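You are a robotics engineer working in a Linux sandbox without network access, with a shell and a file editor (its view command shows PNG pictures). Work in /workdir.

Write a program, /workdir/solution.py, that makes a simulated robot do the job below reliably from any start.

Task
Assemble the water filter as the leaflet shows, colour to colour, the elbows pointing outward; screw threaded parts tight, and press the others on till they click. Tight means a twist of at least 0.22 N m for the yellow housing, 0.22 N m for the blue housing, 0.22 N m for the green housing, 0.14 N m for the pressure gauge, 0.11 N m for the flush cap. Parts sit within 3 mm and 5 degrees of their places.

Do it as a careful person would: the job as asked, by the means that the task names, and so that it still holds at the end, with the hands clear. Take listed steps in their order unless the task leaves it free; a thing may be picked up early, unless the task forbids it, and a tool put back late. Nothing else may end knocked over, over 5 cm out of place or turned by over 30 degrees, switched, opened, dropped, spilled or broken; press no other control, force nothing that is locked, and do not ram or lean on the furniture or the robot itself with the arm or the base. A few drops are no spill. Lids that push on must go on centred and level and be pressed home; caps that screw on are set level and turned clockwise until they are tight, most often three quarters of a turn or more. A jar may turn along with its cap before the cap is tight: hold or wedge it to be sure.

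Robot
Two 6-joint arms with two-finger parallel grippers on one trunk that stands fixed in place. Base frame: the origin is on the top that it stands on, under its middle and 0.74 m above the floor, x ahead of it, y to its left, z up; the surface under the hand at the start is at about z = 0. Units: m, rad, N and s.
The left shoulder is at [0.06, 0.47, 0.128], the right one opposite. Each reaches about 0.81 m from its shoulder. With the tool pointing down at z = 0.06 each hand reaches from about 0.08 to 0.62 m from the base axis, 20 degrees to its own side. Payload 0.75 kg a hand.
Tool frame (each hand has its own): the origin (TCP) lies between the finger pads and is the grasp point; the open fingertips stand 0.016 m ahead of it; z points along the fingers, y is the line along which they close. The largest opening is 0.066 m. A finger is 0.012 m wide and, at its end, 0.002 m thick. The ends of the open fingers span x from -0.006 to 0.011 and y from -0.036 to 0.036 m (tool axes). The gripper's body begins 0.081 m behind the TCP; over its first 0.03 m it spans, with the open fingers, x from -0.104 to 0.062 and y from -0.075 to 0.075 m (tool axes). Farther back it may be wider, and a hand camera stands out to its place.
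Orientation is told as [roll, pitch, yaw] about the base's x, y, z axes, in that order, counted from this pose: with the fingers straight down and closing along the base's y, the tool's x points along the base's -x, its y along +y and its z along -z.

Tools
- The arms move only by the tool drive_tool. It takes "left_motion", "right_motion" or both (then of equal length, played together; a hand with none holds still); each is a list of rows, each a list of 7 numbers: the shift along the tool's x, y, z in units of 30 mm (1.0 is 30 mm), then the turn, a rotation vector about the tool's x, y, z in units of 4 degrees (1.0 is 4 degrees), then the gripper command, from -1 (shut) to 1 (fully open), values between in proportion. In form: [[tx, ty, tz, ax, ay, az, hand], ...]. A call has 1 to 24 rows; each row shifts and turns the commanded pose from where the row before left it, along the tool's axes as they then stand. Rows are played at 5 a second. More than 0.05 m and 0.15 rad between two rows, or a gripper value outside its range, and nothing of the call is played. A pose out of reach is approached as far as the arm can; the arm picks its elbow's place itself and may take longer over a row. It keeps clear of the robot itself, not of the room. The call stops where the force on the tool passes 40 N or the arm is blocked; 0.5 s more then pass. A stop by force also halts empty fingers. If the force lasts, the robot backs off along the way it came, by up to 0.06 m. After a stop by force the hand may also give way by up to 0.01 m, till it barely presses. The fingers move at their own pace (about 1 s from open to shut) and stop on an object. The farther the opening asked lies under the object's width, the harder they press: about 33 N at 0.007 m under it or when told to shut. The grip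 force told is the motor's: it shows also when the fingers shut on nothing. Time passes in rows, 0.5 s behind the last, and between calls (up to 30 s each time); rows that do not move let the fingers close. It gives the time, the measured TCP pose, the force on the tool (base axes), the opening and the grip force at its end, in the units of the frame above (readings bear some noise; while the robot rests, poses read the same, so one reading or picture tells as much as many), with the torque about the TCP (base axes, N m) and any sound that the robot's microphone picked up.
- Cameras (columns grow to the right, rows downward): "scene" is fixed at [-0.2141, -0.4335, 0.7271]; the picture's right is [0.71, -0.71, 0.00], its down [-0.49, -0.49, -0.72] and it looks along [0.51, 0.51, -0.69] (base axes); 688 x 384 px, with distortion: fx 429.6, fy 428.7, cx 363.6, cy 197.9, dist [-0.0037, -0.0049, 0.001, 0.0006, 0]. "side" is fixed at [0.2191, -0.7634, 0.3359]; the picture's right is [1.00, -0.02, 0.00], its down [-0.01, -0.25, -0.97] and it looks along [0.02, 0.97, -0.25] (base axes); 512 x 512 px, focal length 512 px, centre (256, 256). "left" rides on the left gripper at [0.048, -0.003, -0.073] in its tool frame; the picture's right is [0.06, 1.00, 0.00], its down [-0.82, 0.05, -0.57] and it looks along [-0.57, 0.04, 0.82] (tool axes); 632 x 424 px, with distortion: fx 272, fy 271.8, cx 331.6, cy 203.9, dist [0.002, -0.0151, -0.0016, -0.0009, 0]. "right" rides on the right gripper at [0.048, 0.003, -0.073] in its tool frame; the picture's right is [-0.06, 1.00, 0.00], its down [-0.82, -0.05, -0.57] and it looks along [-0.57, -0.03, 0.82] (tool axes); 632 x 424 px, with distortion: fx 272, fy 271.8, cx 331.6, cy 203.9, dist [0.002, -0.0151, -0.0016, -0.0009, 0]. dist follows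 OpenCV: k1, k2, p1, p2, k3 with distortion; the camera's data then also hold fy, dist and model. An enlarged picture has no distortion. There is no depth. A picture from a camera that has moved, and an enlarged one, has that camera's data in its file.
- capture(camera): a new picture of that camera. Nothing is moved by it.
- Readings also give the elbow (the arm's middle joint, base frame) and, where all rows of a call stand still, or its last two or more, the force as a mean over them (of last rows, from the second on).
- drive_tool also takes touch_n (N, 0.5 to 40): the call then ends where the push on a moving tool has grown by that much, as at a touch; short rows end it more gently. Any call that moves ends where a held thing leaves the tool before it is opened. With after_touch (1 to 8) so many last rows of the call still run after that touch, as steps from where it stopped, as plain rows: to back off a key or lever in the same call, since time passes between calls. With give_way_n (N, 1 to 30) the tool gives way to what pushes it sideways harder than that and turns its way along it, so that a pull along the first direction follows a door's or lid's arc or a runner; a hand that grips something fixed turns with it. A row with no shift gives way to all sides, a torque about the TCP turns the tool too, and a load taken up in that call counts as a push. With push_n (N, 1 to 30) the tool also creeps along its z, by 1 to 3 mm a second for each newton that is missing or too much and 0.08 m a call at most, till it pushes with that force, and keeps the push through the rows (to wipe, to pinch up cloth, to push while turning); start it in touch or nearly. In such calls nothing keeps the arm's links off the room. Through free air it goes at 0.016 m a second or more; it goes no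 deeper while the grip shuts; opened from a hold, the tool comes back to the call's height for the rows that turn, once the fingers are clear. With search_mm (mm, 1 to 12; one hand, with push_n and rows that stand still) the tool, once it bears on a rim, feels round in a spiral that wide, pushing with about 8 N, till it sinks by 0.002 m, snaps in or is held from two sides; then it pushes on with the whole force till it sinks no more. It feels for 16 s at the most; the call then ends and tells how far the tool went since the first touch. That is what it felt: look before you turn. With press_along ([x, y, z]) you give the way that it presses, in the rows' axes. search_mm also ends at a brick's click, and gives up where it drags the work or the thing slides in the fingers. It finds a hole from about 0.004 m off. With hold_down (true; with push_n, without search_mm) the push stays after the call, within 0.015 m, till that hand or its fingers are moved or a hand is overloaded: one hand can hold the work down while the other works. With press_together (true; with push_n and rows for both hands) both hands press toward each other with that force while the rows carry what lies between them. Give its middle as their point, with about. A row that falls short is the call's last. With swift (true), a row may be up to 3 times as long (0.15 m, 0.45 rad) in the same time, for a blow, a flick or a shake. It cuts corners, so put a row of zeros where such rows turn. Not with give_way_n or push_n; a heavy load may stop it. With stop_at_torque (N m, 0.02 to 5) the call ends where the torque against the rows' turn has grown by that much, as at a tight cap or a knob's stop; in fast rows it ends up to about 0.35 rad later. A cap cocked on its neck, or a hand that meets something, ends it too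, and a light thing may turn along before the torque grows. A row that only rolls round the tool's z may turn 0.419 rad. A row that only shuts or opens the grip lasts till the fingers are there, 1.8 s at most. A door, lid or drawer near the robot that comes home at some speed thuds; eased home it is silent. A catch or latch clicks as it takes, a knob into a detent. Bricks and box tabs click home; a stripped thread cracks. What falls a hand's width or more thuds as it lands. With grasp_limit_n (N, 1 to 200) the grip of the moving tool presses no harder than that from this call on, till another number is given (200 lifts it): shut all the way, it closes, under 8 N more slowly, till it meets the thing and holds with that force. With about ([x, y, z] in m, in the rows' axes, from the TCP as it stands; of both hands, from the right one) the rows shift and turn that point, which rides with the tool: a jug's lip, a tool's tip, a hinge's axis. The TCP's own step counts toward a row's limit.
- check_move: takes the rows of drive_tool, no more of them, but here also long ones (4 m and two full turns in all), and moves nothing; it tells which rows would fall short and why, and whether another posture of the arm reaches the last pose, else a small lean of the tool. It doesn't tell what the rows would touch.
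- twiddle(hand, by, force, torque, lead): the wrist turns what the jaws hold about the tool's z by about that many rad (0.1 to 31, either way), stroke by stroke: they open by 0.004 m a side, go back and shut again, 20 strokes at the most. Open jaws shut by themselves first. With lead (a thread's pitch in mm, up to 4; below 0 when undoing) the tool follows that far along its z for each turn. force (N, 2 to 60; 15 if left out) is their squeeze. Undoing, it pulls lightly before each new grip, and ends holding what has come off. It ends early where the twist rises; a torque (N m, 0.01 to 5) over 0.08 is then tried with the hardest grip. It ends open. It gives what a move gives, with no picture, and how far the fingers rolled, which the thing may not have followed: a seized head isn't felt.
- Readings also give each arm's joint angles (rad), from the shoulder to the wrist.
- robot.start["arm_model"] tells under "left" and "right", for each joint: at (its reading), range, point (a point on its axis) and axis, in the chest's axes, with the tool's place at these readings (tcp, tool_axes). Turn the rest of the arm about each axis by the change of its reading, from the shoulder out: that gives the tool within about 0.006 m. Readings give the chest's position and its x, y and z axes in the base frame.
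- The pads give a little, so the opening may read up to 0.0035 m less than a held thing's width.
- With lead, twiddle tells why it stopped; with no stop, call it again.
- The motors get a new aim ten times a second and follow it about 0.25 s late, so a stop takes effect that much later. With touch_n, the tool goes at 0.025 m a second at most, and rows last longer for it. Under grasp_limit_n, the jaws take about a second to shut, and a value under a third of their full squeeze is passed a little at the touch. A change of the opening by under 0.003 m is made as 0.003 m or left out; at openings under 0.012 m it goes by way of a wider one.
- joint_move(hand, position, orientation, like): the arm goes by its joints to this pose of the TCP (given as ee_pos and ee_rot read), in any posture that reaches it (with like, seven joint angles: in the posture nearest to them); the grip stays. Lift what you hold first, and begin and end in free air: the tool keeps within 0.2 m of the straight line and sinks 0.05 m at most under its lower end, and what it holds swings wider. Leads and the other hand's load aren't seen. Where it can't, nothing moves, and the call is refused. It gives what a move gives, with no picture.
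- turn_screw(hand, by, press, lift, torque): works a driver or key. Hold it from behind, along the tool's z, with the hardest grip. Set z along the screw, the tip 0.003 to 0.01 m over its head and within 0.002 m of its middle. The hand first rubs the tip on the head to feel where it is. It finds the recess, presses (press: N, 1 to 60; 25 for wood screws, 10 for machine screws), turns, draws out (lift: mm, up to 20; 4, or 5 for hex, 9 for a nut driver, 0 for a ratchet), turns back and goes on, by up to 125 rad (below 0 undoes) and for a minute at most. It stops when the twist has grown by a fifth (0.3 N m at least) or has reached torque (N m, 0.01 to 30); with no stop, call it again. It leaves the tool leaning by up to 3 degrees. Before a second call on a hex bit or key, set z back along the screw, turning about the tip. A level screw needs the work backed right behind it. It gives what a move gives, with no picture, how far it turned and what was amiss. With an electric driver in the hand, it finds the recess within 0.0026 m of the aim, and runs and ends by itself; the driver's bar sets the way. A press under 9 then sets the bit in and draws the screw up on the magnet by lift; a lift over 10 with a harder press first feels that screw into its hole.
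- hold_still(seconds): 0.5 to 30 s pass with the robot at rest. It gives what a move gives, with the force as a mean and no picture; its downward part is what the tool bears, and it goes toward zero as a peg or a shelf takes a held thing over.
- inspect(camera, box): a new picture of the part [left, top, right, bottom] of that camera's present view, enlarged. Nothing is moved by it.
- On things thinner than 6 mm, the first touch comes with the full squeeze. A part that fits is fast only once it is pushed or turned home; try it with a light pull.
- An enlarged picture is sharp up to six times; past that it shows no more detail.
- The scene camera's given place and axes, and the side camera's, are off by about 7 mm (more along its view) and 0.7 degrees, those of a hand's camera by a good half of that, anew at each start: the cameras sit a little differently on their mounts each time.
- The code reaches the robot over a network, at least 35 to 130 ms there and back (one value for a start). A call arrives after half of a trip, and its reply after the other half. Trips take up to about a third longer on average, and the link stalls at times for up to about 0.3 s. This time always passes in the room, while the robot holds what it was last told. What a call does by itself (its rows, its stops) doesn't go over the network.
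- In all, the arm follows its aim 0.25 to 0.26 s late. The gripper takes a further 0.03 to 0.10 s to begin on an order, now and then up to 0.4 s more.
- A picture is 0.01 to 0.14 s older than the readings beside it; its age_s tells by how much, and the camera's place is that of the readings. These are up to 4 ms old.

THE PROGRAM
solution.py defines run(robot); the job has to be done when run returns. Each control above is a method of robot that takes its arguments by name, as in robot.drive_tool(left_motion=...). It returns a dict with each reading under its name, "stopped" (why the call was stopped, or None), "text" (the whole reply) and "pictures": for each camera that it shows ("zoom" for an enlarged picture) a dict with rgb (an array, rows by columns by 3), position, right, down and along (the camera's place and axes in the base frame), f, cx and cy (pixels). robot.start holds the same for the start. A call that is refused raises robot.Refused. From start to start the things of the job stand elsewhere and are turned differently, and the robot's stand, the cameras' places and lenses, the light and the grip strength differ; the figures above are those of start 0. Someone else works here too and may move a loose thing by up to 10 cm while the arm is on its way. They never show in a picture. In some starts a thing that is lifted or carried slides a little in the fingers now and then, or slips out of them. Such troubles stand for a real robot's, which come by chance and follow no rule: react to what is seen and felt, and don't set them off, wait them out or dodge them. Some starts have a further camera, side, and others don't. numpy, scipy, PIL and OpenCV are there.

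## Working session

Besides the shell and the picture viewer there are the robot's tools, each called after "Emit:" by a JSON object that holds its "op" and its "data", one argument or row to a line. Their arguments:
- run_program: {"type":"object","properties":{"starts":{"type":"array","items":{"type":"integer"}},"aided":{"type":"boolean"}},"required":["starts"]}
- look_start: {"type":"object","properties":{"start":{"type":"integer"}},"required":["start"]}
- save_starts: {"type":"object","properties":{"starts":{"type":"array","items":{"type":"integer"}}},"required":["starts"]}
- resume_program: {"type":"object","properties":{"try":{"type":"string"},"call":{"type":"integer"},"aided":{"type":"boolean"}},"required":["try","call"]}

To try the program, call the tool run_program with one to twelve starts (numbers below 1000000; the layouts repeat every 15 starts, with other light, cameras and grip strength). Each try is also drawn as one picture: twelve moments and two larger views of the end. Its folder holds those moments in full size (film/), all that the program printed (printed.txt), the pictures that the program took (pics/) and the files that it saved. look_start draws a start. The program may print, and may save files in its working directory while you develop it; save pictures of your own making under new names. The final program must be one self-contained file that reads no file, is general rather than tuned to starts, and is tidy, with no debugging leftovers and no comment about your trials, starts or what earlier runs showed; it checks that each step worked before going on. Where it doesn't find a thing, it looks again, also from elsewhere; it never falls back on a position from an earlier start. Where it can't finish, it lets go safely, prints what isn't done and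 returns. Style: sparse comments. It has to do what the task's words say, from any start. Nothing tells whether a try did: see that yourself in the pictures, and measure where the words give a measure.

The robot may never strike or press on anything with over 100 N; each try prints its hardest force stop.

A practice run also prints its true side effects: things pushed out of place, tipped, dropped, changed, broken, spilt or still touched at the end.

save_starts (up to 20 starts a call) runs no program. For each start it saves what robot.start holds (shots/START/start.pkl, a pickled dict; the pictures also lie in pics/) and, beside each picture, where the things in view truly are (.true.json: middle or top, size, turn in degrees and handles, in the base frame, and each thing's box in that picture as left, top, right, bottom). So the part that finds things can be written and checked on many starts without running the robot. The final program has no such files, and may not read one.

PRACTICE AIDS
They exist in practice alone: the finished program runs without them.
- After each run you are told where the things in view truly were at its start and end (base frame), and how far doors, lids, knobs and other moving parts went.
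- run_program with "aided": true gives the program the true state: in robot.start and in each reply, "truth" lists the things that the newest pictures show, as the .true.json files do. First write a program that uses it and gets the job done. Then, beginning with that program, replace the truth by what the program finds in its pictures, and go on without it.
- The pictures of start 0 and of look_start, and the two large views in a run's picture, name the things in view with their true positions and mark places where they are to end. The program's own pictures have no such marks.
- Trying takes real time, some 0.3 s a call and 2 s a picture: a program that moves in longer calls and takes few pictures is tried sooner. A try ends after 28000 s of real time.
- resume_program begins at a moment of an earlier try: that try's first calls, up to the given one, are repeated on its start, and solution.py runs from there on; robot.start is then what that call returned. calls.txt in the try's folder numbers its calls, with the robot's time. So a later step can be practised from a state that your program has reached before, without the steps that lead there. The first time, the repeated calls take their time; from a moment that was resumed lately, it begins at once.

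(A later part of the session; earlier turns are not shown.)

```bash
cd /workdir; cat src/10_base.py src/20_arm.py
```

```text
"""Assembles the water filter: seal rings, cartridges, housings, vent caps, gauge and flush cap, tap grip and elbows."""
import cv2
import numpy as np
from scipy.spatial import ConvexHull
from scipy.spatial.transform import Rotation

X, Y, Z = np.eye(3)
DOWN = np.diag([-1.0, 1.0, -1.0])
SIDES = {'left': 1, 'right': -1}
MAX_OPEN = 0.066
TIP = 0.016
PAD = 0.010 * Z


class Trouble(Exception):
    """A step that did not work."""


class Unreachable(Trouble):
    """A place that the hand does not get to."""


def norm(v):
    return float(np.linalg.norm(v))


def first_item(pair):
    return pair[0]


def unit(v):
    return v / np.maximum(np.linalg.norm(v, axis=-1, keepdims=True), 1e-12)


def turn(vector):
    return cv2.Rodrigues(np.asarray(vector, float))[0]


def unturn(matrix):
    return Rotation.from_matrix(matrix).as_rotvec()


def wrap(angle, period=2 * np.pi):
    return (angle + period / 2) % period - period / 2


def heading(angle):
    angle = np.asarray(angle, float)
    return np.stack([np.cos(angle), np.sin(angle), 0 * angle], -1)


def bearing(v):
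    return float(np.arctan2(v[1], v[0]))


def lattice(xs, ys, zs):
    return np.stack(np.meshgrid(xs, ys, zs, indexing='ij'), -1).reshape(-1, 3).astype(float)


def circles(radius, heights, count=14):
    return np.concatenate([radius * heading(np.arange(count) * 2 * np.pi / count) + Z * z for z in heights])


class Pose:
    """A rigid frame: position p, axes in the columns of R."""

    def __init__(self, p=(0, 0, 0), R=np.eye(3)):
        self.p, self.R = np.array(p, float), np.array(R, float)

    def __matmul__(self, other):
        return Pose(self(other.p), self.R @ other.R)

    def __call__(self, points):
        return np.asarray(points, float) @ self.R.T + self.p

    @property
    def inv(self):
        return Pose(-self.R.T @ self.p, self.R.T)

    @property
    def tilt(self):
        return float(np.arccos(np.clip(self.R[2, 2], -1, 1)))

    def moved(self, shift):
        return Pose(self.p + shift, self.R)

    def nudged(self, twist):
        return Pose(self.p + twist[:3], turn(twist[3:]) @ self.R)

    def minus(self, other):
        return np.r_[self.p - other.p, unturn(self.R @ other.R.T)]

    def spun(self, centre, vector):
        spin = turn(vector)
        return Pose(centre + spin @ (self.p - centre), spin @ self.R)


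def tool_axes(yaw, lean=0.0):
    """Fingers down, the camera's far side toward yaw; lean swings the fingertips that way."""
    return turn(Z * yaw) @ turn(-Y * lean) @ DOWN


class Chain:
    """Kinematics of one arm: base yaw, shoulder, elbow and a three-axis wrist."""
    USED = [0, 1, 3, 4, 5, 6]

    def __init__(self, model, chest):
        points = np.array(model['point'])[self.USED] + chest
        upper = points[2] - points[1]
        self.shoulder, self.range = points[1], np.array(model['range'])[self.USED]
        self.spin = np.sign(model['axis'][0][2])
        self.upper, self.fore, self.hand = norm(upper), norm(points[4] - points[2]), norm(model['tcp'] + chest - points[4])
        self.bend = np.arctan2(upper @ heading(self.spin * model['at'][0]), upper[2]) - model['at'][1]

    def links(self, q):
        """The tool's pose, each joint's axis and a point on it."""
        base = turn(Z * self.spin * q[0])
        fore = base @ turn(Y * (q[1] + q[2]))
        roll = fore @ turn(Z * self.spin * q[3])
        hand = roll @ turn(Y * q[4]) @ turn(Z * self.spin * q[5])
        elbow = self.shoulder + self.upper * base @ [np.sin(q[1] + self.bend), 0, np.cos(q[1] + self.bend)]
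        wrist = elbow + self.fore * fore[:, 2]
        axes = [self.spin * Z, base[:, 1], base[:, 1], self.spin * fore[:, 2], roll[:, 1], self.spin * hand[:, 2]]
        return Pose(wrist + self.hand * hand[:, 2], hand), np.array(axes), np.array([self.shoulder] * 2 + [elbow] + [wrist] * 3)

    def pose(self, q):
        return self.links(q)[0]

    def jacobian(self, q, point=None):
        tool, axes, points = self.links(q)
        return np.r_[np.cross(axes, (tool.p if point is None else point) - points).T, axes.T]

    def solve(self, goal):
        span = goal.p - self.hand * goal.R[:, 2] - self.shoulder
        fold = np.arccos(np.clip((span @ span - self.upper ** 2 - self.fore ** 2) / (2 * self.upper * self.fore), -1, 1))
        pitch = np.arctan2(norm(span[:2]), span[2]) - np.arctan2(self.fore * np.sin(fold), self.upper + self.fore * np.cos(fold))
        M = (turn(Z * bearing(span)) @ turn(Y * (pitch + fold))).T @ goal.R
        return np.array([self.spin * bearing(span), pitch - self.bend, fold + self.bend, self.spin * np.arctan2(M[1, 2], M[0, 2]),
                         np.arccos(np.clip(M[2, 2], -1, 1)), self.spin * np.arctan2(M[2, 1], -M[2, 0])])

    def stretch(self, q):
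        return self.upper * np.sin(q[1] + self.bend) + self.fore * np.sin(q[1] + q[2])

    def slack(self, q):
        """How far the joints are from their stops and from singular postures."""
        return min((q - self.range[:, 0]).min() - 0.1, (self.range[:, 1] - q).min() - 0.1, q[2] - 0.55, q[4] - 0.3, 4 * (self.stretch(q) - 0.08))


class Arm:
    """Drives one hand to true poses, allowing for joint offsets, sag and friction."""
    FRICTION = np.array([2.5, 13, 7, 3, 3.3, 2.8]) * 1e-3
    STIFFNESS = np.array([43, 265, 227, 10, 37, 10.0])

    def __init__(self, robot, side):
        self.robot, self.side, self.sign = robot, side, SIDES[side]
        self.chain = Chain(robot.start['arm_model'][side], np.array(robot.start['chest position']))
        self.offsets = np.zeros(6)
        self.white = self.partner = None
        self.fix = np.zeros(6)
        self.width, self.clicked = MAX_OPEN, False
        self.read(robot.start)
        self.mount = self.told.inv @ View(robot.start['pictures'][side]).pose
        self.start_over()

    def start_over(self):
        self.leads = np.array([-self.FRICTION, self.FRICTION])
        self.reset_aim()

    def read(self, reply):
        self.reply = reply
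        self.told = Pose(reply[self.side + '_ee_pos'], Rotation.from_euler('xyz', reply[self.side + '_ee_rot']).as_matrix() @ DOWN)
        self.q = self.chain.solve(self.told)
        self.opening = reply[self.side + '_opening']
        sound = str(reply.get('heard', ''))
        self.clicked = (self.clicked or 'snap' in sound) and 'pop' not in sound

    def tool_at(self, q):
        return self.chain.pose(q + self.offsets).nudged(self.fix)

    def joints_for(self, goal):
        return self.chain.solve(goal.nudged(-self.fix)) - self.offsets

    @property
    def tool(self):
        return self.tool_at(self.q)

    @property
    def empty(self):
        return self.opening < 0.002

    def sag(self, q):
        return np.array([0, -0.06 * self.chain.stretch(q), 0, 0, 0, 0])

    def row(self, shift=(0, 0, 0), spin=(0, 0, 0)):
        grip = np.clip(2 * self.width / MAX_OPEN - 1, -1, 1)
        return [float(v) for v in (*np.divide(shift, 0.03), *np.degrees(spin) / 4, grip)]

    def command(self, aims, rest=0, **options):
        """Sends the joints' aims as rows; False if the arm fell short or stopped at a torque."""
        if not self.aim_known:
            self.reset_aim()
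        rows, last = [], self.chain.pose(self.aim)
        for aim in aims:
            step = last.inv @ self.chain.pose(aim)
            count = 1 + int(max(norm(step.p) / 0.045, norm(unturn(step.R)) / 0.14))
            for part in np.linspace(self.aim, aim, count + 1)[1:]:
                step, last = last.inv @ self.chain.pose(part), self.chain.pose(part)
                rows.append(self.row(step.p, unturn(step.R)))
            self.aim = aim
        rows += [self.row()] * rest
        return all(self.drive(rows[i:i + 24], **options) for i in range(0, len(rows), 24))

    def drive(self, rows, **options):
        reply = self.robot.drive_tool(**{self.side + '_motion': rows}, **options)
        self.read(reply)
        if not reply['stopped'] and 'out of reach' not in reply['text']:
            return True
        self.reset_aim()
        if reply['stopped'] and 'torque grew' not in reply['stopped']:
            # Such a stop also resets the commanded pose of the other arm.
            self.partner.read(self.reply)
            self.partner.reset_aim()
            raise Trouble('the hand was stopped')
        return False

    def allows(self, pose):
        """Whether the robot comes down to a pose, with a little to spare, or stops short of its own body."""
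        pose = pose.moved(0.002 * (unit((self.chain.shoulder - pose.p) * [1, 1, 0]) - Z))
        high, low = self.joints_for(Pose((*pose.p[:2], 0.17), pose.R)), self.joints_for(pose)
        poses = [self.chain.pose(q) for q in (*np.linspace(self.aim, high, 5), low + self.sag(low) + self.leads.mean(0))]
        steps = [a.inv @ b for a, b in zip(poses, poses[1:])]
        rows = [self.row(step.p, unturn(step.R)) for step in steps]
        return 'fall short' not in self.robot.check_move(**{self.side + '_motion': rows})['text']

    def reset_aim(self):
        """Rows are relative, so the commanded pose is set anew wherever it is not known."""
        self.aim = self.q + self.sag(self.q) + self.leads.mean(0)
        if self.aim[2] < 0.4:
            # With the wrist at its stop, an all but straight elbow can only fold the right way.
            self.aim += (0.45 - self.aim[2]) * np.array([0, -0.6, 1, 0, 0, 0])
            self.aim[4] = self.chain.range[4, 1] - 0.03
        pose = self.chain.pose(self.aim)
        angles = Rotation.from_matrix(pose.R @ DOWN).as_euler('xyz')
        try:
            self.read(self.robot.joint_move(hand=self.side, position=pose.p.tolist(), orientation=angles.tolist(),
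                                            like=np.insert(self.aim, 2, 0).tolist()))
            self.aim_known = True
        except self.robot.Refused:
            self.aim_known = False

    def follow(self, way, touching=False, **options):
        """Runs the joints through the given places, each led by its friction and sag."""
        aims, last, run = [], self.q, np.zeros(6)
        self.leads = np.clip(self.leads, -0.06, 0.06)
        lead = np.clip(self.aim - self.q - self.sag(self.q), *self.leads)
        for q in way:
            step, last = q - last, q
            run = np.where(step * run < 0, step, run + step)
            lead = np.where(np.abs(step) > 3e-4, np.where(step > 0, self.leads[1], self.leads[0]), lead)
            aims.append(q + self.sag(q) + lead)
        if not self.command(aims, **options):
            return False
        if not touching and self.chain.stretch(last) > 0.15:
            short = last - self.q
            self.leads += short * np.where(np.abs(short) > 0.012, 0.8, np.clip(np.abs(run) / 0.02, 0, 0.4))
            self.leads[(run > 0).astype(int), np.arange(6)] += 0.15 * np.clip(short, -0.004, 0.004) * (np.abs(run) > 0.02)
        return True

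    def give(self, q, point):
        """How far to aim the joints beyond their places for each newton that a point of the tool is to press down."""
        return -self.chain.jacobian(q, self.chain.pose(q)(point))[2] / self.STIFFNESS

    def push(self, q, point, force):
        lead = self.give(q, point)
        sliding = np.clip(lead / 2e-4, -1, 1) * np.diff(self.leads, axis=0)[0] / 2
        return self.command([q + self.sag(q) + self.leads.mean(0) + sliding + lead * force], rest=2)

    def relax(self, force=0):
        self.command([self.q + self.sag(self.q) + self.leads.mean(0) + force * self.give(self.q, PAD)])

    def line(self, goal, pace=0.025, start=None):
        start = start or self.tool
        gap = goal.minus(start)
        count = int(np.ceil(max(1, norm(gap[:3]) / pace, norm(gap[3:]) / 0.1)))
        return [self.joints_for(start.nudged(gap * part)) for part in np.linspace(0, 1, count + 1)[1:]]

    def swing(self, start, end):
        """A way that is straight in the joints."""
        count = 1 + int(np.abs(end - start).max() / 0.11)
        while True:
            way = np.linspace(start, end, count + 1)
            poses = [self.chain.pose(q) for q in way]
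            longest = max(max(norm(a.p - b.p) / 0.033, norm(a.R - b.R) / 0.16) for a, b in zip(poses, poses[1:]))
            if longest <= 1:
                return list(way[1:])
            count = int(count * longest) + 1

    def within_reach(self, pose, pivot):
        """Leans a pose about a point until the arm reaches it; None if it never does."""
        axis = unit(np.cross(pose.p - self.chain.shoulder, Z))
        for angle in np.arange(0, 0.9, 0.06):
            leaning = pose.spun(pivot, axis * angle)
            if self.chain.slack(self.joints_for(leaning)) > 0:
                return leaning
        return None

    def move(self, goal, pace=0.025, **options):
        self.follow(self.line(goal, pace), **options)

    def lower(self, goal, point, tolerance=0.0006, rise=0.01):
        """Comes down to a pose, each joint from the same side, until a point of the tool is on it."""
        q = self.joints_for(goal)
        up = self.joints_for(goal.moved(Z * rise)) - q
        up = np.copysign(np.maximum(np.abs(up), rise * np.array([0.9, 1.2, 1.2, 1.5, 1.5, 1.2])), np.where(np.abs(up) < 1e-3, 1, up))
        for attempt in range(6):
            if not self.follow(self.line(self.tool_at(q + up), 0.012) + [q + up * part for part in (1, 0.6, 0.25, 0)], touching=True):
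                up = up / 3
                continue
            miss = goal(point) - self.tool(point)
            log('      lower', miss * 1000, (q - self.q) * 1000)
            if norm(miss[:2]) < tolerance * (1 + 0.15 * attempt) and abs(miss[2]) < 0.001 + tolerance:
                return True
            if attempt and miss[2] < -0.011:
                self.start_over()
                raise Trouble('something is in the way')
            self.leads += np.clip(q - self.q, -0.008, 0.008) * (0.5 if attempt else 0.9)
        return False

    def sink(self, point, height):
        """Goes on down after lowering, with the joints' leads as they are, until a point of the tool is at a height."""
        for _ in range(3):
            gap = self.tool(point)[2] - height
            if gap > 0.001:
                self.command([self.aim + self.joints_for(self.tool.moved(-Z * gap)) - self.q], rest=1)

    @property
    def twist(self):
        """The clockwise torque that the hand puts on what it holds."""
        return self.reply[self.side + '_torque'][2]

    def jaws(self, width, limit=200):
        self.width = width
        self.drive([self.row()], grasp_limit_n=limit)
```

```bash
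cd /workdir; cat src/30_vision.py src/40_parts.py
```

```text
# Colours relative to the manifold's white.
COLOURS = {'yellow': [(0.97, 0.80, 0.26), (0.80, 0.58, 0.15)], 'orange': [(0.92, 0.46, 0.19), (0.75, 0.31, 0.11)],
           'red': [(0.85, 0.17, 0.16), (0.55, 0.09, 0.07)], 'green': [(0.22, 0.60, 0.35), (0.18, 0.42, 0.19)],
           'teal': [(0.17, 0.62, 0.62), (0.18, 0.45, 0.40)], 'blue': [(0.20, 0.40, 0.73), (0.20, 0.30, 0.46)],
           'wood': [(0.91, 0.72, 0.47), (0.62, 0.45, 0.28)], 'plain': [(1, 1, 1), (0.8, 0.74, 0.68)]}
# What gloss or shade may make of a colour.
AKIN = {'red': 'orange', 'orange': 'red', 'green': 'teal', 'teal': 'green', 'grey': 'black'}
HUES = unit(np.array([c for pair in COLOURS.values() for c in pair], np.float32))


def ramp(value, low, high):
    return np.clip((value - low) / (high - low), 0, 1)


def classify(rgb, shaded=()):
    """How much each colour of an array belongs to each named class. The shaded classes go by hue, however dark."""
    near = unit(rgb + np.float32(0.004)) @ HUES.T
    weight = np.exp((near - near.max(-1, keepdims=True)) * 260)
    share = (weight[..., ::2] + weight[..., 1::2]) / weight.sum(-1, keepdims=True)
    level = rgb.max(-1)
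    vivid = ramp(level - rgb.min(-1), 0.07, 0.13)
    black = (1 - ramp(level, 0.24, 0.34)) * (1 - vivid)
    out = {name: share[..., i] * (1 if name in shaded else 1 - black) for i, name in enumerate(COLOURS)}
    out.update(black=black, white=out['plain'] * ramp(level, 0.56, 0.70), grey=out['plain'] * (1 - ramp(level, 0.60, 0.74)))
    return out


class View:
    """An undistorted, white-balanced picture and the pose of its camera."""

    def __init__(self, picture, white=None):
        self.size = np.array(picture['rgb'].shape[1::-1])
        self.focal = np.array([picture['f'], picture.get('fy', picture['f'])])
        self.centre = np.array([picture['cx'], picture['cy']]) - 0.5
        image = np.ascontiguousarray(picture['rgb'], np.uint8)
        if 'dist' in picture:
            K = np.array([[self.focal[0], 0, self.centre[0]], [0, self.focal[1], self.centre[1]], [0, 0, 1]])
            maps = cv2.initUndistortRectifyMap(K, np.array(picture['dist'], float), None, K, tuple(self.size), cv2.CV_32FC1)
            image = cv2.remap(image, *maps, cv2.INTER_CUBIC, borderMode=cv2.BORDER_REPLICATE)
        self.raw = image
        self.balance(self.guess_white() if white is None else white)
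        axes = np.array([picture[k] for k in ('right', 'down', 'along')]).T
        self.pose = Pose(picture['position'], Rotation.from_matrix(axes).as_matrix())
        self.hidden = np.zeros(image.shape[:2], np.uint8)

    def guess_white(self):
        pixels = self.raw[::3, ::3].reshape(-1, 3)
        return np.median(pixels[pixels.min(1) >= np.percentile(pixels.min(1), 98)], 0)

    def balance(self, white):
        self.white, self._classes = np.array(white, np.float32), None

    @property
    def image(self):
        return self.raw / self.white

    @property
    def classes(self):
        if self._classes is None:
            bands = [classify(band) for band in np.array_split(cv2.GaussianBlur(self.image, (0, 0), 0.7), 16)]
            self._classes = {name: np.uint8(255 * np.concatenate([band[name] for band in bands])) for name in bands[0]}
        return self._classes

    def project(self, points):
        local = (points - self.pose.p) @ self.pose.R
        return self.centre + self.focal * local[..., :2] / np.maximum(local[..., 2:], 0.004)

    def on_level(self, pixels, height):
        flat = (np.asarray(pixels, float) - self.centre) / self.focal
        rays = np.concatenate([flat, np.ones(flat.shape[:-1] + (1,))], -1) @ self.pose.R.T
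        return self.pose.p + rays * (height - self.pose.p[2]) / np.minimum(rays[..., 2:], -0.02)

    def sample(self, layer, pixels, outside=0.0):
        grid = pixels.reshape(len(pixels), -1, 2).astype(np.float32)
        found = cv2.remap(layer, grid[..., 0], grid[..., 1], cv2.INTER_LINEAR, borderValue=(outside,) * 3)
        return found.reshape(pixels.shape[:-1] + layer.shape[2:])

    def free(self, pixels):
        return self.sample(self.hidden, pixels, 1.0) < 0.5

    def hide(self, points, margin=2):
        hull = cv2.convexHull(np.clip(self.project(points), -9000, 9000).astype(np.int32))
        cv2.fillConvexPoly(self.hidden, hull, 1.0)
        if margin:
            cv2.polylines(self.hidden, [hull], True, 1.0, 2 * margin)


class Outline:
    """Points on edges of a body, with each edge's direction, its outer side and the colours on both sides."""

    def __init__(self, rough=0.0):
        self.rough = rough
        self.points, self.along, self.outward, self.inner, self.outer = [], [], [], [], []

    def add(self, points, along, outward, inner, outer=None, keep=None):
        keep = np.ones(len(points), bool) if keep is None else keep
        for store, value in ((self.points, points), (self.along, along), (self.outward, outward)):
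            store.extend(np.broadcast_to(value, points.shape)[keep])
        self.inner += [inner] * int(keep.sum())
        self.outer += [outer] * int(keep.sum())
        return self

    def circle(self, centre, radius, inner, outer=None, count=48):
        out = heading(np.arange(count) * 2 * np.pi / count)
        return self.add(np.asarray(centre) + radius * out, np.cross(Z, out), out, inner, outer)


def find_edges(view, outline, pose, reach):
    """Searches across the predicted edges; gives body points, found pixels, normals and the number looked for."""
    if not outline.points:
        return np.zeros((0, 3)), np.zeros((0, 2)), np.zeros((0, 2)), 0
    points = np.array(outline.points)
    pixels = view.project(pose(points))
    along = unit(view.project(pose(points + 1e-4 * np.array(outline.along))) - pixels)
    normals = along[:, ::-1] * [1, -1]
    out = view.project(pose(points + 1e-4 * np.array(outline.outward))) - pixels
    normals *= np.where((out * normals).sum(1) < 0, -1, 1)[:, None]
    steps = np.arange(-reach - 3, reach + 3.1, 0.5)
    track = pixels[:, None] + steps[:, None] * normals[:, None]
    profile, free = view.sample(view.raw, track) / view.white, view.free(track)
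    before, after = (profile[:, :-12] + profile[:, 2:-10]) / 2, (profile[:, 12:] + profile[:, 10:-2]) / 2
    inner, outer = (classify(side, ('green', 'teal', 'blue')) for side in (before, after))
    for side in (inner, outer):
        side.update({name: side[name] + side[other] for name, other in AKIN.items()})
    gain = after.sum(2) / (before.sum(2) + 0.01)
    inner['hole'], outer['hole'] = ramp(gain, 1.25, 1.7), 0 * gain
    inner['dial'], outer['dial'] = inner['plain'], ramp(gain, 0.85, 1)
    match = np.zeros(before.shape[:2])
    for i, (a, b) in enumerate(zip(outline.inner, outline.outer)):
        match[i] = inner[a][i] * (outer[b][i] if b else 1 - outer[a][i] * (0.5 if a == 'grey' else 1))
    change = after - before
    contrast = np.linalg.norm(change, axis=2)
    slope = ((profile[:, 8:-4] - profile[:, 4:-8]) * unit(change)).sum(2)
    valid = free[:, :-12] & free[:, 12:] & (match > 0.35) & (contrast > 0.09) & (slope > 0.3 * contrast)
    score = valid * match * np.sqrt(np.maximum(slope, 0)) * (1 - 0.4 * np.abs(steps[6:-6]) / (reach + 1))
    best, rows = score.argmax(1), np.arange(len(points))
    window = best[:, None] + np.arange(1, 12)
    rise = np.maximum((np.diff(profile[rows[:, None], window], axis=1) * change[rows, best][:, None]).sum(2), 0) ** 2 + 1e-12
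    offset = (rise * (steps[window[:, 1:]] - 0.25)).sum(1) / rise.sum(1)
    found = score[rows, best] > 0
    visible = free[:, len(steps) // 2 - 5] & free[:, len(steps) // 2 + 5]
    return points[found], (pixels + offset[:, None] * normals)[found], normals[found], int(visible.sum())


class Fit:
    """A body's pose found from its edges. Twists are about the pivot, spread is the guess's uncertainty."""

    def __init__(self, view, shape, guess, spread, reaches=(8, 4, 2), pivot=None, axes=np.eye(3), start=None):
        pivot = guess.p if pivot is None else pivot
        to_body = guess.inv @ Pose(pivot)
        prior = np.kron(np.eye(2), axes.T) / np.array(spread)[:, None]
        frame, home = (start or guess) @ to_body, Pose(pivot)
        self.count, self.share, self.information = 0, 0.0, np.zeros((6, 6))
        for reach in reaches:
            pose = frame @ to_body.inv
            outline = shape(pose.inv(view.pose.p))
            points, pixels, normals, self.wanted = find_edges(view, outline, pose, reach)
            slack = outline.rough * view.focal[0] / norm(frame.p - view.pose.p) if outline.rough else 0
            if len(points) < 6:
                self.count, self.share = 0, 0.0
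                break
            for scale in np.hypot(np.geomspace(reach / 2, max(0.35, reach / 8), 5), slack):
                world = (frame @ to_body.inv)(points)
                miss = ((pixels - view.project(world)) * normals).sum(1)
                local = (world - view.pose.p) @ view.pose.R
                gain = normals * view.focal / local[:, 2:]
                pull = np.c_[gain, -(gain * local[:, :2]).sum(1) / local[:, 2]] @ view.pose.R.T
                J = np.c_[pull, np.cross(world - frame.p, pull)]
                weight = 1 / (1 + (miss / scale) ** 2) ** 1.5 / max(scale, 0.6) ** 2
                # Blur and glare shift all edges outward or inward alike, which says nothing of the distance.
                common = weight / (weight.sum() + 4)
                pulls = (J - common @ J) * weight[:, None]
                self.information = pulls.T @ J
                step = np.linalg.solve(self.information + prior.T @ prior, pulls.T @ miss - prior.T @ prior @ frame.minus(home))
                frame = frame.nudged(step)
            miss -= J @ step
            self.count = int((np.abs(miss - np.clip(common @ miss, -0.5, 0.5)) < 0.9 + slack).sum())
            self.share = self.count / max(self.wanted, len(points))
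        self.pose = frame @ to_body.inv
        self.merit = self.count - 1.5 * norm(prior @ frame.minus(home)) ** 2


def best_fit(view, shape, guess, spread, twists, **options):
    """Fits from several first guesses and keeps the likeliest."""
    fits = [Fit(view, shape, guess, spread, (12, 6, 3, 2), start=guess.nudged(twist), **options) for twist in twists]
    return max(fits, key=lambda fit: fit.merit)


DECK, RACK, NECK = 0.036, 0.027, 0.0135
NECKS = {'yellow': (0, 0.092), 'blue': (0, 0), 'green': (0, -0.092)}
PORTS = {'orange': (-0.072, 0.124), 'black': (-0.072, 0.062), 'white': (-0.072, 0), 'grey': (-0.072, -0.062), 'teal': (-0.072, -0.124)}
DISCS = Outline()
for _colour, _place in NECKS.items():
    DISCS.circle((*_place, DECK), 0.0339, _colour, 'white', 64)
for _colour, _place in PORTS.items():
    DISCS.circle((*_place, DECK), 0.0139, _colour, 'white', 32)


def blobs(layer, least):
    mask = cv2.morphologyEx((layer > 127).astype(np.uint8), cv2.MORPH_CLOSE, np.ones((5, 5), np.uint8))
    hulls = [cv2.convexHull(c) for c in cv2.findContours(mask, cv2.RETR_EXTERNAL, cv2.CHAIN_APPROX_SIMPLE)[0]]
    moments = [m for m in map(cv2.moments, hulls) if m['m00'] >= least]
    return [(m['m10'] / m['m00'], m['m01'] / m['m00']) for m in moments]


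def balance_on_deck(view, manifold):
    spots = np.array([(x, y, DECK) for x in (-0.048, -0.040, 0.030) for y in np.linspace(-0.14, 0.14, 29)])
    pixels = view.project(manifold(spots))
    seen = view.sample(view.raw, pixels)[view.free(pixels)]
    seen = seen[np.abs(unit(seen / view.white) - 3 ** -0.5).max(1) < 0.08]
    if len(seen) >= 12:
        view.balance(np.median(seen[seen.sum(1) >= 0.8 * np.percentile(seen.sum(1), 80)], 0))


def search_manifold(view):
    """Finds the manifold anywhere in a picture from its blue and green discs."""
    spots = {c: [view.on_level(p, DECK) for p in blobs(view.classes[c], 60)] for c in ('blue', 'green')}
    best = None
    for blue in spots['blue']:
        for green in spots['green']:
            if abs(norm(blue - green) - 0.092) < 0.025:
                guess = Pose(blue * [1, 1, 0], turn(Z * (bearing(blue - green) - np.pi / 2)))
                fit = Fit(view, lambda eye: DISCS, guess, [0.01] * 3 + [0.05] * 3, (14, 10, 7, 4, 2), guess((0, 0, DECK)))
                if fit.count > 70 and fit.share > 0.3 and (best is None or fit.count > best.count):
                    best = fit
    return best and best.pose


class Calibration:
    """Finds the manifold's place, the joints' offsets and the cameras' mounts from views of the manifold."""
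    ARM_SPREAD = np.array([0.03, 0.015, 0.015, 0.05, 0.04, 0.05] + [0.0045] * 3 + [0.008] * 3)

    def __init__(self, arms):
        self.arms, self.manifold, self.views = list(arms), None, []
        self.mounts = [arm.mount for arm in self.arms]
        self.values = np.zeros((len(self.arms), 12))

    def add(self, arm, camera, information):
        """camera: its pose in the manifold's frame."""
        noise = np.linalg.inv(information + np.eye(6)) + np.diag([0.0005] * 3 + [0.0015] * 3) ** 2
        self.views.append((self.arms.index(arm), arm.q.copy(), camera, np.linalg.cholesky(np.linalg.inv(noise)).T))
        for _ in range(3):
            self.improve()

    def improve(self):
        size = 4 + self.values.size
        weights = np.r_[1, 1, 1 / 0.003, 1, np.tile(1 / self.ARM_SPREAD, len(self.arms))]
        rows, misses = [np.diag(weights)], [-weights * np.r_[0, 0, self.manifold.p[2], 0, self.values.ravel()]]
        for index, q, seen, root in self.views:
            arm = self.arms[index]
            tool, seen = arm.chain.pose(q + arm.offsets), self.manifold @ seen
            camera = tool @ arm.mount
            J = np.zeros((6, size))
            J[:3, :3], J[:, 3] = -np.eye(3), -np.r_[np.cross(Z, seen.p - self.manifold.p), Z]
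            J[:, 4 + 12 * index:16 + 12 * index] = np.c_[arm.chain.jacobian(q + arm.offsets, camera.p), np.kron(np.eye(2), tool.R)]
            miss = root @ seen.minus(camera)
            trust = 1 / np.sqrt(1 + miss @ miss / 100)
            rows.append(trust * root @ J)
            misses.append(trust * miss)
        step = np.linalg.lstsq(np.concatenate(rows), np.concatenate(misses), rcond=None)[0]
        self.manifold = self.manifold.nudged(np.r_[step[:3], 0, 0, step[3]])
        self.values += step[4:].reshape(self.values.shape)
        for arm, mount, values in zip(self.arms, self.mounts, self.values):
            arm.offsets, arm.mount = values[:6].copy(), mount.nudged(values[6:])


class Lathe:
    """A turned piece: (radius, height) corners in mm from foot to top, each with the colour of the face after it.

    flank: how far from its axis the eye has to be, per height, to make out its edges.
    """

    def __init__(self, corners, pose=Pose(), flank=0.0):
        self.flank = flank
        self.corners = np.array([c[:2] for c in corners]) / 1000
        self.colours, self.pose = [c[2] for c in corners], pose
        self.faces = unit(np.diff(self.corners, axis=0))
        self.normals = self.faces[:, ::-1] * [1, -1]

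    def contains(self, points):
        local = self.pose.inv(points)
        radius, inside = np.hypot(local[..., 0], local[..., 1]), np.zeros(points.shape[:-1], bool)
        for (r0, z0), (r1, z1) in zip(self.corners, self.corners[1:]):
            if z1 > z0:
                inside |= (local[..., 2] > z0) & (local[..., 2] <= z1) & (radius < r0 + (r1 - r0) * (local[..., 2] - z0) / (z1 - z0) - 3e-4)
        return inside & (local[..., 2] > self.corners[0, 1] + 3e-4) & (local[..., 2] < self.corners[-1, 1] - 3e-4)

    def edges(self, eye):
        eye, R = self.pose.inv(eye), self.pose.R.T
        usable = [c is not None and np.hypot(*eye[:2]) >= self.flank * abs(eye[2]) for c in self.colours]
        for i, (r, z) in enumerate(self.corners[1:-1]):
            count = int(np.clip(r * 6000, 28, 72))
            out = heading(np.arange(count) * 2 * np.pi / count)
            points = r * out + Z * z
            normals = [n[0] * out + n[1] * Z for n in self.normals[i:i + 2]]
            seen = [((eye - points) * n).sum(1) > 0 for n in normals]
            convex = self.faces[i + 1] @ self.normals[i] < -0.1
            for k in (0, 1):
                if usable[i + k]:
                    face = self.faces[i + k] * (1 - 2 * k)
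                    other = self.colours[i + 1 - k]
                    rim = seen[k] & (~seen[1 - k] & convex | seen[1 - k] & (other != self.colours[i + k]) & (k == 0 or not usable[i]))
                    yield self.pose(points[rim]), np.cross(Z, out[rim]) @ R, (face[0] * out[rim] + face[1] * Z) @ R, self.colours[i + k]
        for i, (nr, nz) in enumerate(self.normals):
            (r, z), length = self.corners[i], norm(self.corners[i + 1] - self.corners[i])
            cosine = (nr * r + nz * (z - eye[2])) / (nr * np.hypot(*eye[:2]) + 1e-12)
            if usable[i] and abs(cosine) < 1 and length > 0.0035:
                for out in heading(bearing(eye) + np.arccos(cosine) * np.array([1, -1])):
                    face = self.faces[i, 0] * out + self.faces[i, 1] * Z
                    points = r * out + Z * z + np.arange(0.001, length - 0.0005, 0.0015)[:, None] * face
                    yield self.pose(points), np.tile(face @ R, (len(points), 1)), np.tile((nr * out + nz * Z) @ R, (len(points), 1)), self.colours[i]


class Washer:
    def __init__(self, inner, outer, thickness, colour):
        self.radii, self.thickness, self.colour = (inner, outer), thickness, colour

    def contains(self, points):
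        radius = np.hypot(points[..., 0], points[..., 1])
        return (radius > self.radii[0] + 3e-4) & (radius < self.radii[1] - 3e-4) & (np.abs(points[..., 2] - 0.002) < 0.001)

    def edges(self, eye):
        out = heading(np.arange(72) * np.pi / 36)
        core, along = np.mean(self.radii) * out + Z * 0.002, np.cross(Z, out)
        for side in (1, -1):
            outward = side * unit(np.cross(along, eye - core))
            wide = np.sign((outward * out).sum(1))[:, None] * out * np.diff(self.radii)
            yield core + (wide + np.sign(outward[:, 2:]) * Z * self.thickness) / 2, along, outward, self.colour


class Block:
    """A box with rounded edges."""

    def __init__(self, centre, half, rounding, colour):
        self.centre, self.half, self.rounding, self.colour = np.array(centre), np.array(half), rounding, colour

    def contains(self, points):
        return np.linalg.norm(np.maximum(np.abs(points - self.centre) - self.half + self.rounding, 0), axis=-1) < self.rounding - 3e-4

    def edges(self, eye):
        core, axes = self.half - self.rounding, np.eye(3)
        for i in range(3):
            for a, b in ((a * axes[i - 1], b * axes[i - 2]) for a in (1, -1) for b in (1, -1)):
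                corner = self.centre + (a + b) * core
                outward = unit(np.cross(axes[i], eye - corner))
                outward *= np.sign(outward @ (a + b))
                if min(outward @ a, outward @ b) > 0:
                    points = corner + self.rounding * outward + np.arange(-core[i], core[i], 0.0012)[:, None] * axes[i]
                    yield points, np.tile(axes[i], (len(points), 1)), np.tile(outward, (len(points), 1)), self.colour


class Shape:
    """A part's looks and how it is held. Its origin is the middle of its foot; a spout or blade lies along x.

    level: the height of its most telling cross-section. sway: how far it may swing between the pads. ease: how far
    the hand may lean with it. falls: each way it can lie, as its tilt and the side that it tilts to, in degrees.
    rough: the depth of its flutes.
    """

    def __init__(self, pieces, colour, radius, height, level, hold, width=None, boxes=None, period=0, sway=0.06, ease=0.35, falls=(), rough=0.0):
        self.pieces, self.colour, self.radius, self.height, self.level, self.hold = pieces, colour, radius, height, level, hold
        self.width, self.period, self.sway, self.ease, self.rough = width or 2 * radius, period, sway, ease, rough
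        self.opening = min(MAX_OPEN, self.width + 0.02)
        self.boxes = boxes or [((0, 0, 0), (0, 0, height), radius)]
        self.skin = np.concatenate([circles(swell, np.linspace(low[2], high[2], 2 + int((high[2] - low[2]) / 0.025))) + (x, 0, 0)
                                    for low, high, swell in self.boxes for x in {low[0], high[0]}])
        self.span = np.hypot(*self.skin[:, :2].T).max()
        across = np.arange(-self.span, self.span, 0.001)
        cloud = lattice(across, across, np.arange(0.0005, height, 0.001))
        cloud = cloud[self.contains(cloud)]
        bulk = cloud[np.hypot(*cloud[:, :2].T) > 0.005, 2]
        self.hull, self.middle = cloud[ConvexHull(cloud).vertices], Z * (bulk.min() + bulk.max()) / 2
        self.rests = [Pose()] + [self.resting(turn(Y * tilt) @ turn(-Z * side)) for tilt, side in np.radians(falls)]

    def resting(self, R):
        """The pose with these axes that lies on a floor, its middle over the origin."""
        return Pose(-R @ self.middle * [1, 1, 0] + Z * (0.0005 - (self.hull @ R[2]).min()), R)

    def turns(self, rest, step):
        """The turns about the upright that make a resting part look different."""
        return np.arange(0, (2 * np.pi if np.sin(rest.tilt) > 0.1 else self.period or step) - 1e-6, step)

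    def contains(self, points):
        return np.any([piece.contains(points) for piece in self.pieces], axis=0)

    def __call__(self, eye):
        outline = Outline(self.rough)
        for piece in self.pieces:
            for points, along, outward, colour in piece.edges(eye):
                if len(points):
                    ray = points[:, None] + np.r_[1:12, 12:110:4][:, None] / 1000 * unit(eye - points)[:, None]
                    outline.add(points, along, outward, colour, keep=~self.contains(ray).any(1))
        return outline

    def hand(self, yaw, lean, aside=0.0):
        """The tool's pose, in the part's frame, for a grip."""
        return Pose(Z * self.hold + heading(yaw) * 0.003 * (lean < 0), tool_axes(yaw, lean)) @ Pose(Y * aside - PAD)


def cartridge(c):
    band = {'yellow': 'white', 'blue': 'black', 'green': None}[c]
    body = Lathe([(0, 0, c), (15.9, 0, c), (15.9, 20.5, band), (15.9, 39.7, c), (15.9, 69.8, band), (15.9, 86, c), (15.9, 95, c),
                  (12.8, 100, c), (0, 100, c)])
    return Shape([body], c, 0.016, 0.1, 0.093, 0.042, ease=0.1, falls=[(90, 0)])


def housing(c):
    cap = Lathe([(0, 99, c), (26.6, 99, c), (26.6, 111.3, c), (24.6, 115.8, c), (0, 115.8, c)])
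    nipple = Lathe([(0, 116, None), (4, 116, 'white'), (4, 124.8, 'white'), (3, 125.8, 'white'), (0, 125.8, None)])
    collar = Lathe([(0, 0, None), (26.8, 0, c), (26.8, 21, None), (0, 21, None)], flank=0.8)
    boxes = [((0, 0, 0), (0, 0, 0.116), 0.027), ((0, 0, 0.116), (0, 0, 0.126), 0.004)]
    return Shape([cap, nipple, collar], c, 0.027, 0.126, 0.11, 0.107, boxes=boxes, sway=0.004, ease=0.05, falls=[(90, 0)], rough=0.0004)


def elbow(c):
    spout = Lathe([(0, 9, c), (6.4, 9, c), (6.4, 20.3, None), (5.8, 20.3, 'white'), (5.8, 23.8, 'white'), (0, 23.8, None)],
                  Pose(Z * 0.027, turn(Y * np.pi / 2)))
    body = Lathe([(0, 0, c), (11.6, 0, c), (11.6, 17, c), (10.5, 17, c), (10.5, 33.8, c), (8.4, 37, c), (0, 37, c)])
    boxes = [((0, 0, 0), (0, 0, 0.037), 0.012), ((0.017, 0, 0.02), (0.017, 0, 0.034), 0.008)]
    return Shape([body, spout], c, 0.012, 0.037, 0.027, 0.025, 0.021, boxes, 2 * np.pi, 0.03, falls=[(95, 80), (95, -80), (180, 0)])


def knob(c, radius, bore, height, bevel, hold):
    body = Lathe([(0, 0, 'hole'), (bore, 0, c), (radius, 0, c), (radius, height - bevel, c), (radius - bevel, height, c), (0, height, c)])
    return Shape([body], c, radius / 1000, height / 1000, 0.77 * height / 1000, hold, sway=0.02, falls=[(90, 0), (180, 0)])


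def gauge():
    body = Lathe([(0, 0, 'hole'), (4.8, 0, None), (12, 0, None), (12, 16.3, 'grey'), (20, 16.3, 'grey'), (20, 32, None), (18, 32, 'dial'), (0, 32, None)])
    return Shape([body], 'plain', 0.02, 0.032, 0.0315, 0.024, sway=0.02, falls=[(64, 0), (90, 0), (180, 0)])


def tap():
    hub = Lathe([(0, 0, 'black'), (11.7, 0, 'black'), (11.7, 16.2, 'black'), (0, 16.2, None)])
    blade = Block((0, 0, 0.0231), (0.0197, 0.0058, 0.0069), 0.003, 'black')
    boxes = [((0, 0, 0), (0, 0, 0.017), 0.012), ((-0.015, 0, 0.017), (0.015, 0, 0.03), 0.006)]
    return Shape([hub, blade], 'black', 0.012, 0.03, 0.025, 0.0275, 0.012, boxes, np.pi, 0.03, falls=[(114, 90), (90, 69), (90, -69), (63, 0), (180, 0)])


RING = Shape([Washer(0.0221, 0.0274, 0.0031, 'black')], 'black', 0.0275, 0.004, 0.002, 0.0045, 0.005, falls=[(22, 0), (42, 0), (65, 0)])
GAUGE = gauge()
SHAPES = {'seal ring': RING, 'vent cap': knob('red', 8.7, 4, 17, 1.7, 0.0125), 'flush cap': knob('grey', 12.7, 5.1, 22, 3.2, 0.013),
          'pressure gauge': GAUGE, 'tap grip': tap(), 'orange elbow': elbow('orange'), 'teal elbow': elbow('teal')}
for _colour in NECKS:
    SHAPES[_colour + ' cartridge'], SHAPES[_colour + ' housing'] = cartridge(_colour), housing(_colour)


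def snug(width):
    return min(MAX_OPEN, width + 0.013)


class Part:
    def __init__(self, name, pose=None):
        self.name, self.shape, self.pose = name, SHAPES[name], pose
        self.seat, self.threaded, self.across = None, False, 0.0

    @property
    def fallen(self):
        return self.shape is not RING and self.pose.tilt > 0.5

    @property
    def on_manifold(self):
        return bool(self.pose) and self.floor > DECK - 0.004

    @property
    def opening(self):
        return snug(self.across) if self.across else self.shape.opening

    @property
    def straight(self):
        """How much of their way down the fingers have to go straight, for want of room beside them."""
        return 0.007 if self.shape is RING else 0.021 * (self.opening - (self.across or self.shape.width) < 0.016)

    @property
    def solids(self):
        return [solid(self.pose, *box) for box in self.shape.boxes]

    @property
    def middle(self):
        return self.pose(self.shape.middle)

    @property
    def floor(self):
        return self.pose(self.shape.hull)[:, 2].min() - 0.0005


def finger_points(opening):
    """Corners of both fingers in the tool's frame."""
    sections = [(0.0065, 0, 0.003, TIP + 0.0005), (0.018, 0.002, 0.017, -0.014), (0.03, 0.004, 0.026, -0.046), (0.025, 0.004, 0.028, -0.075)]
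    one = np.array([(s * half, opening / 2 + y, z) for half, *ys, z in sections for y in ys for s in (1, -1)])
    return one, one * [1, -1, 1]
```

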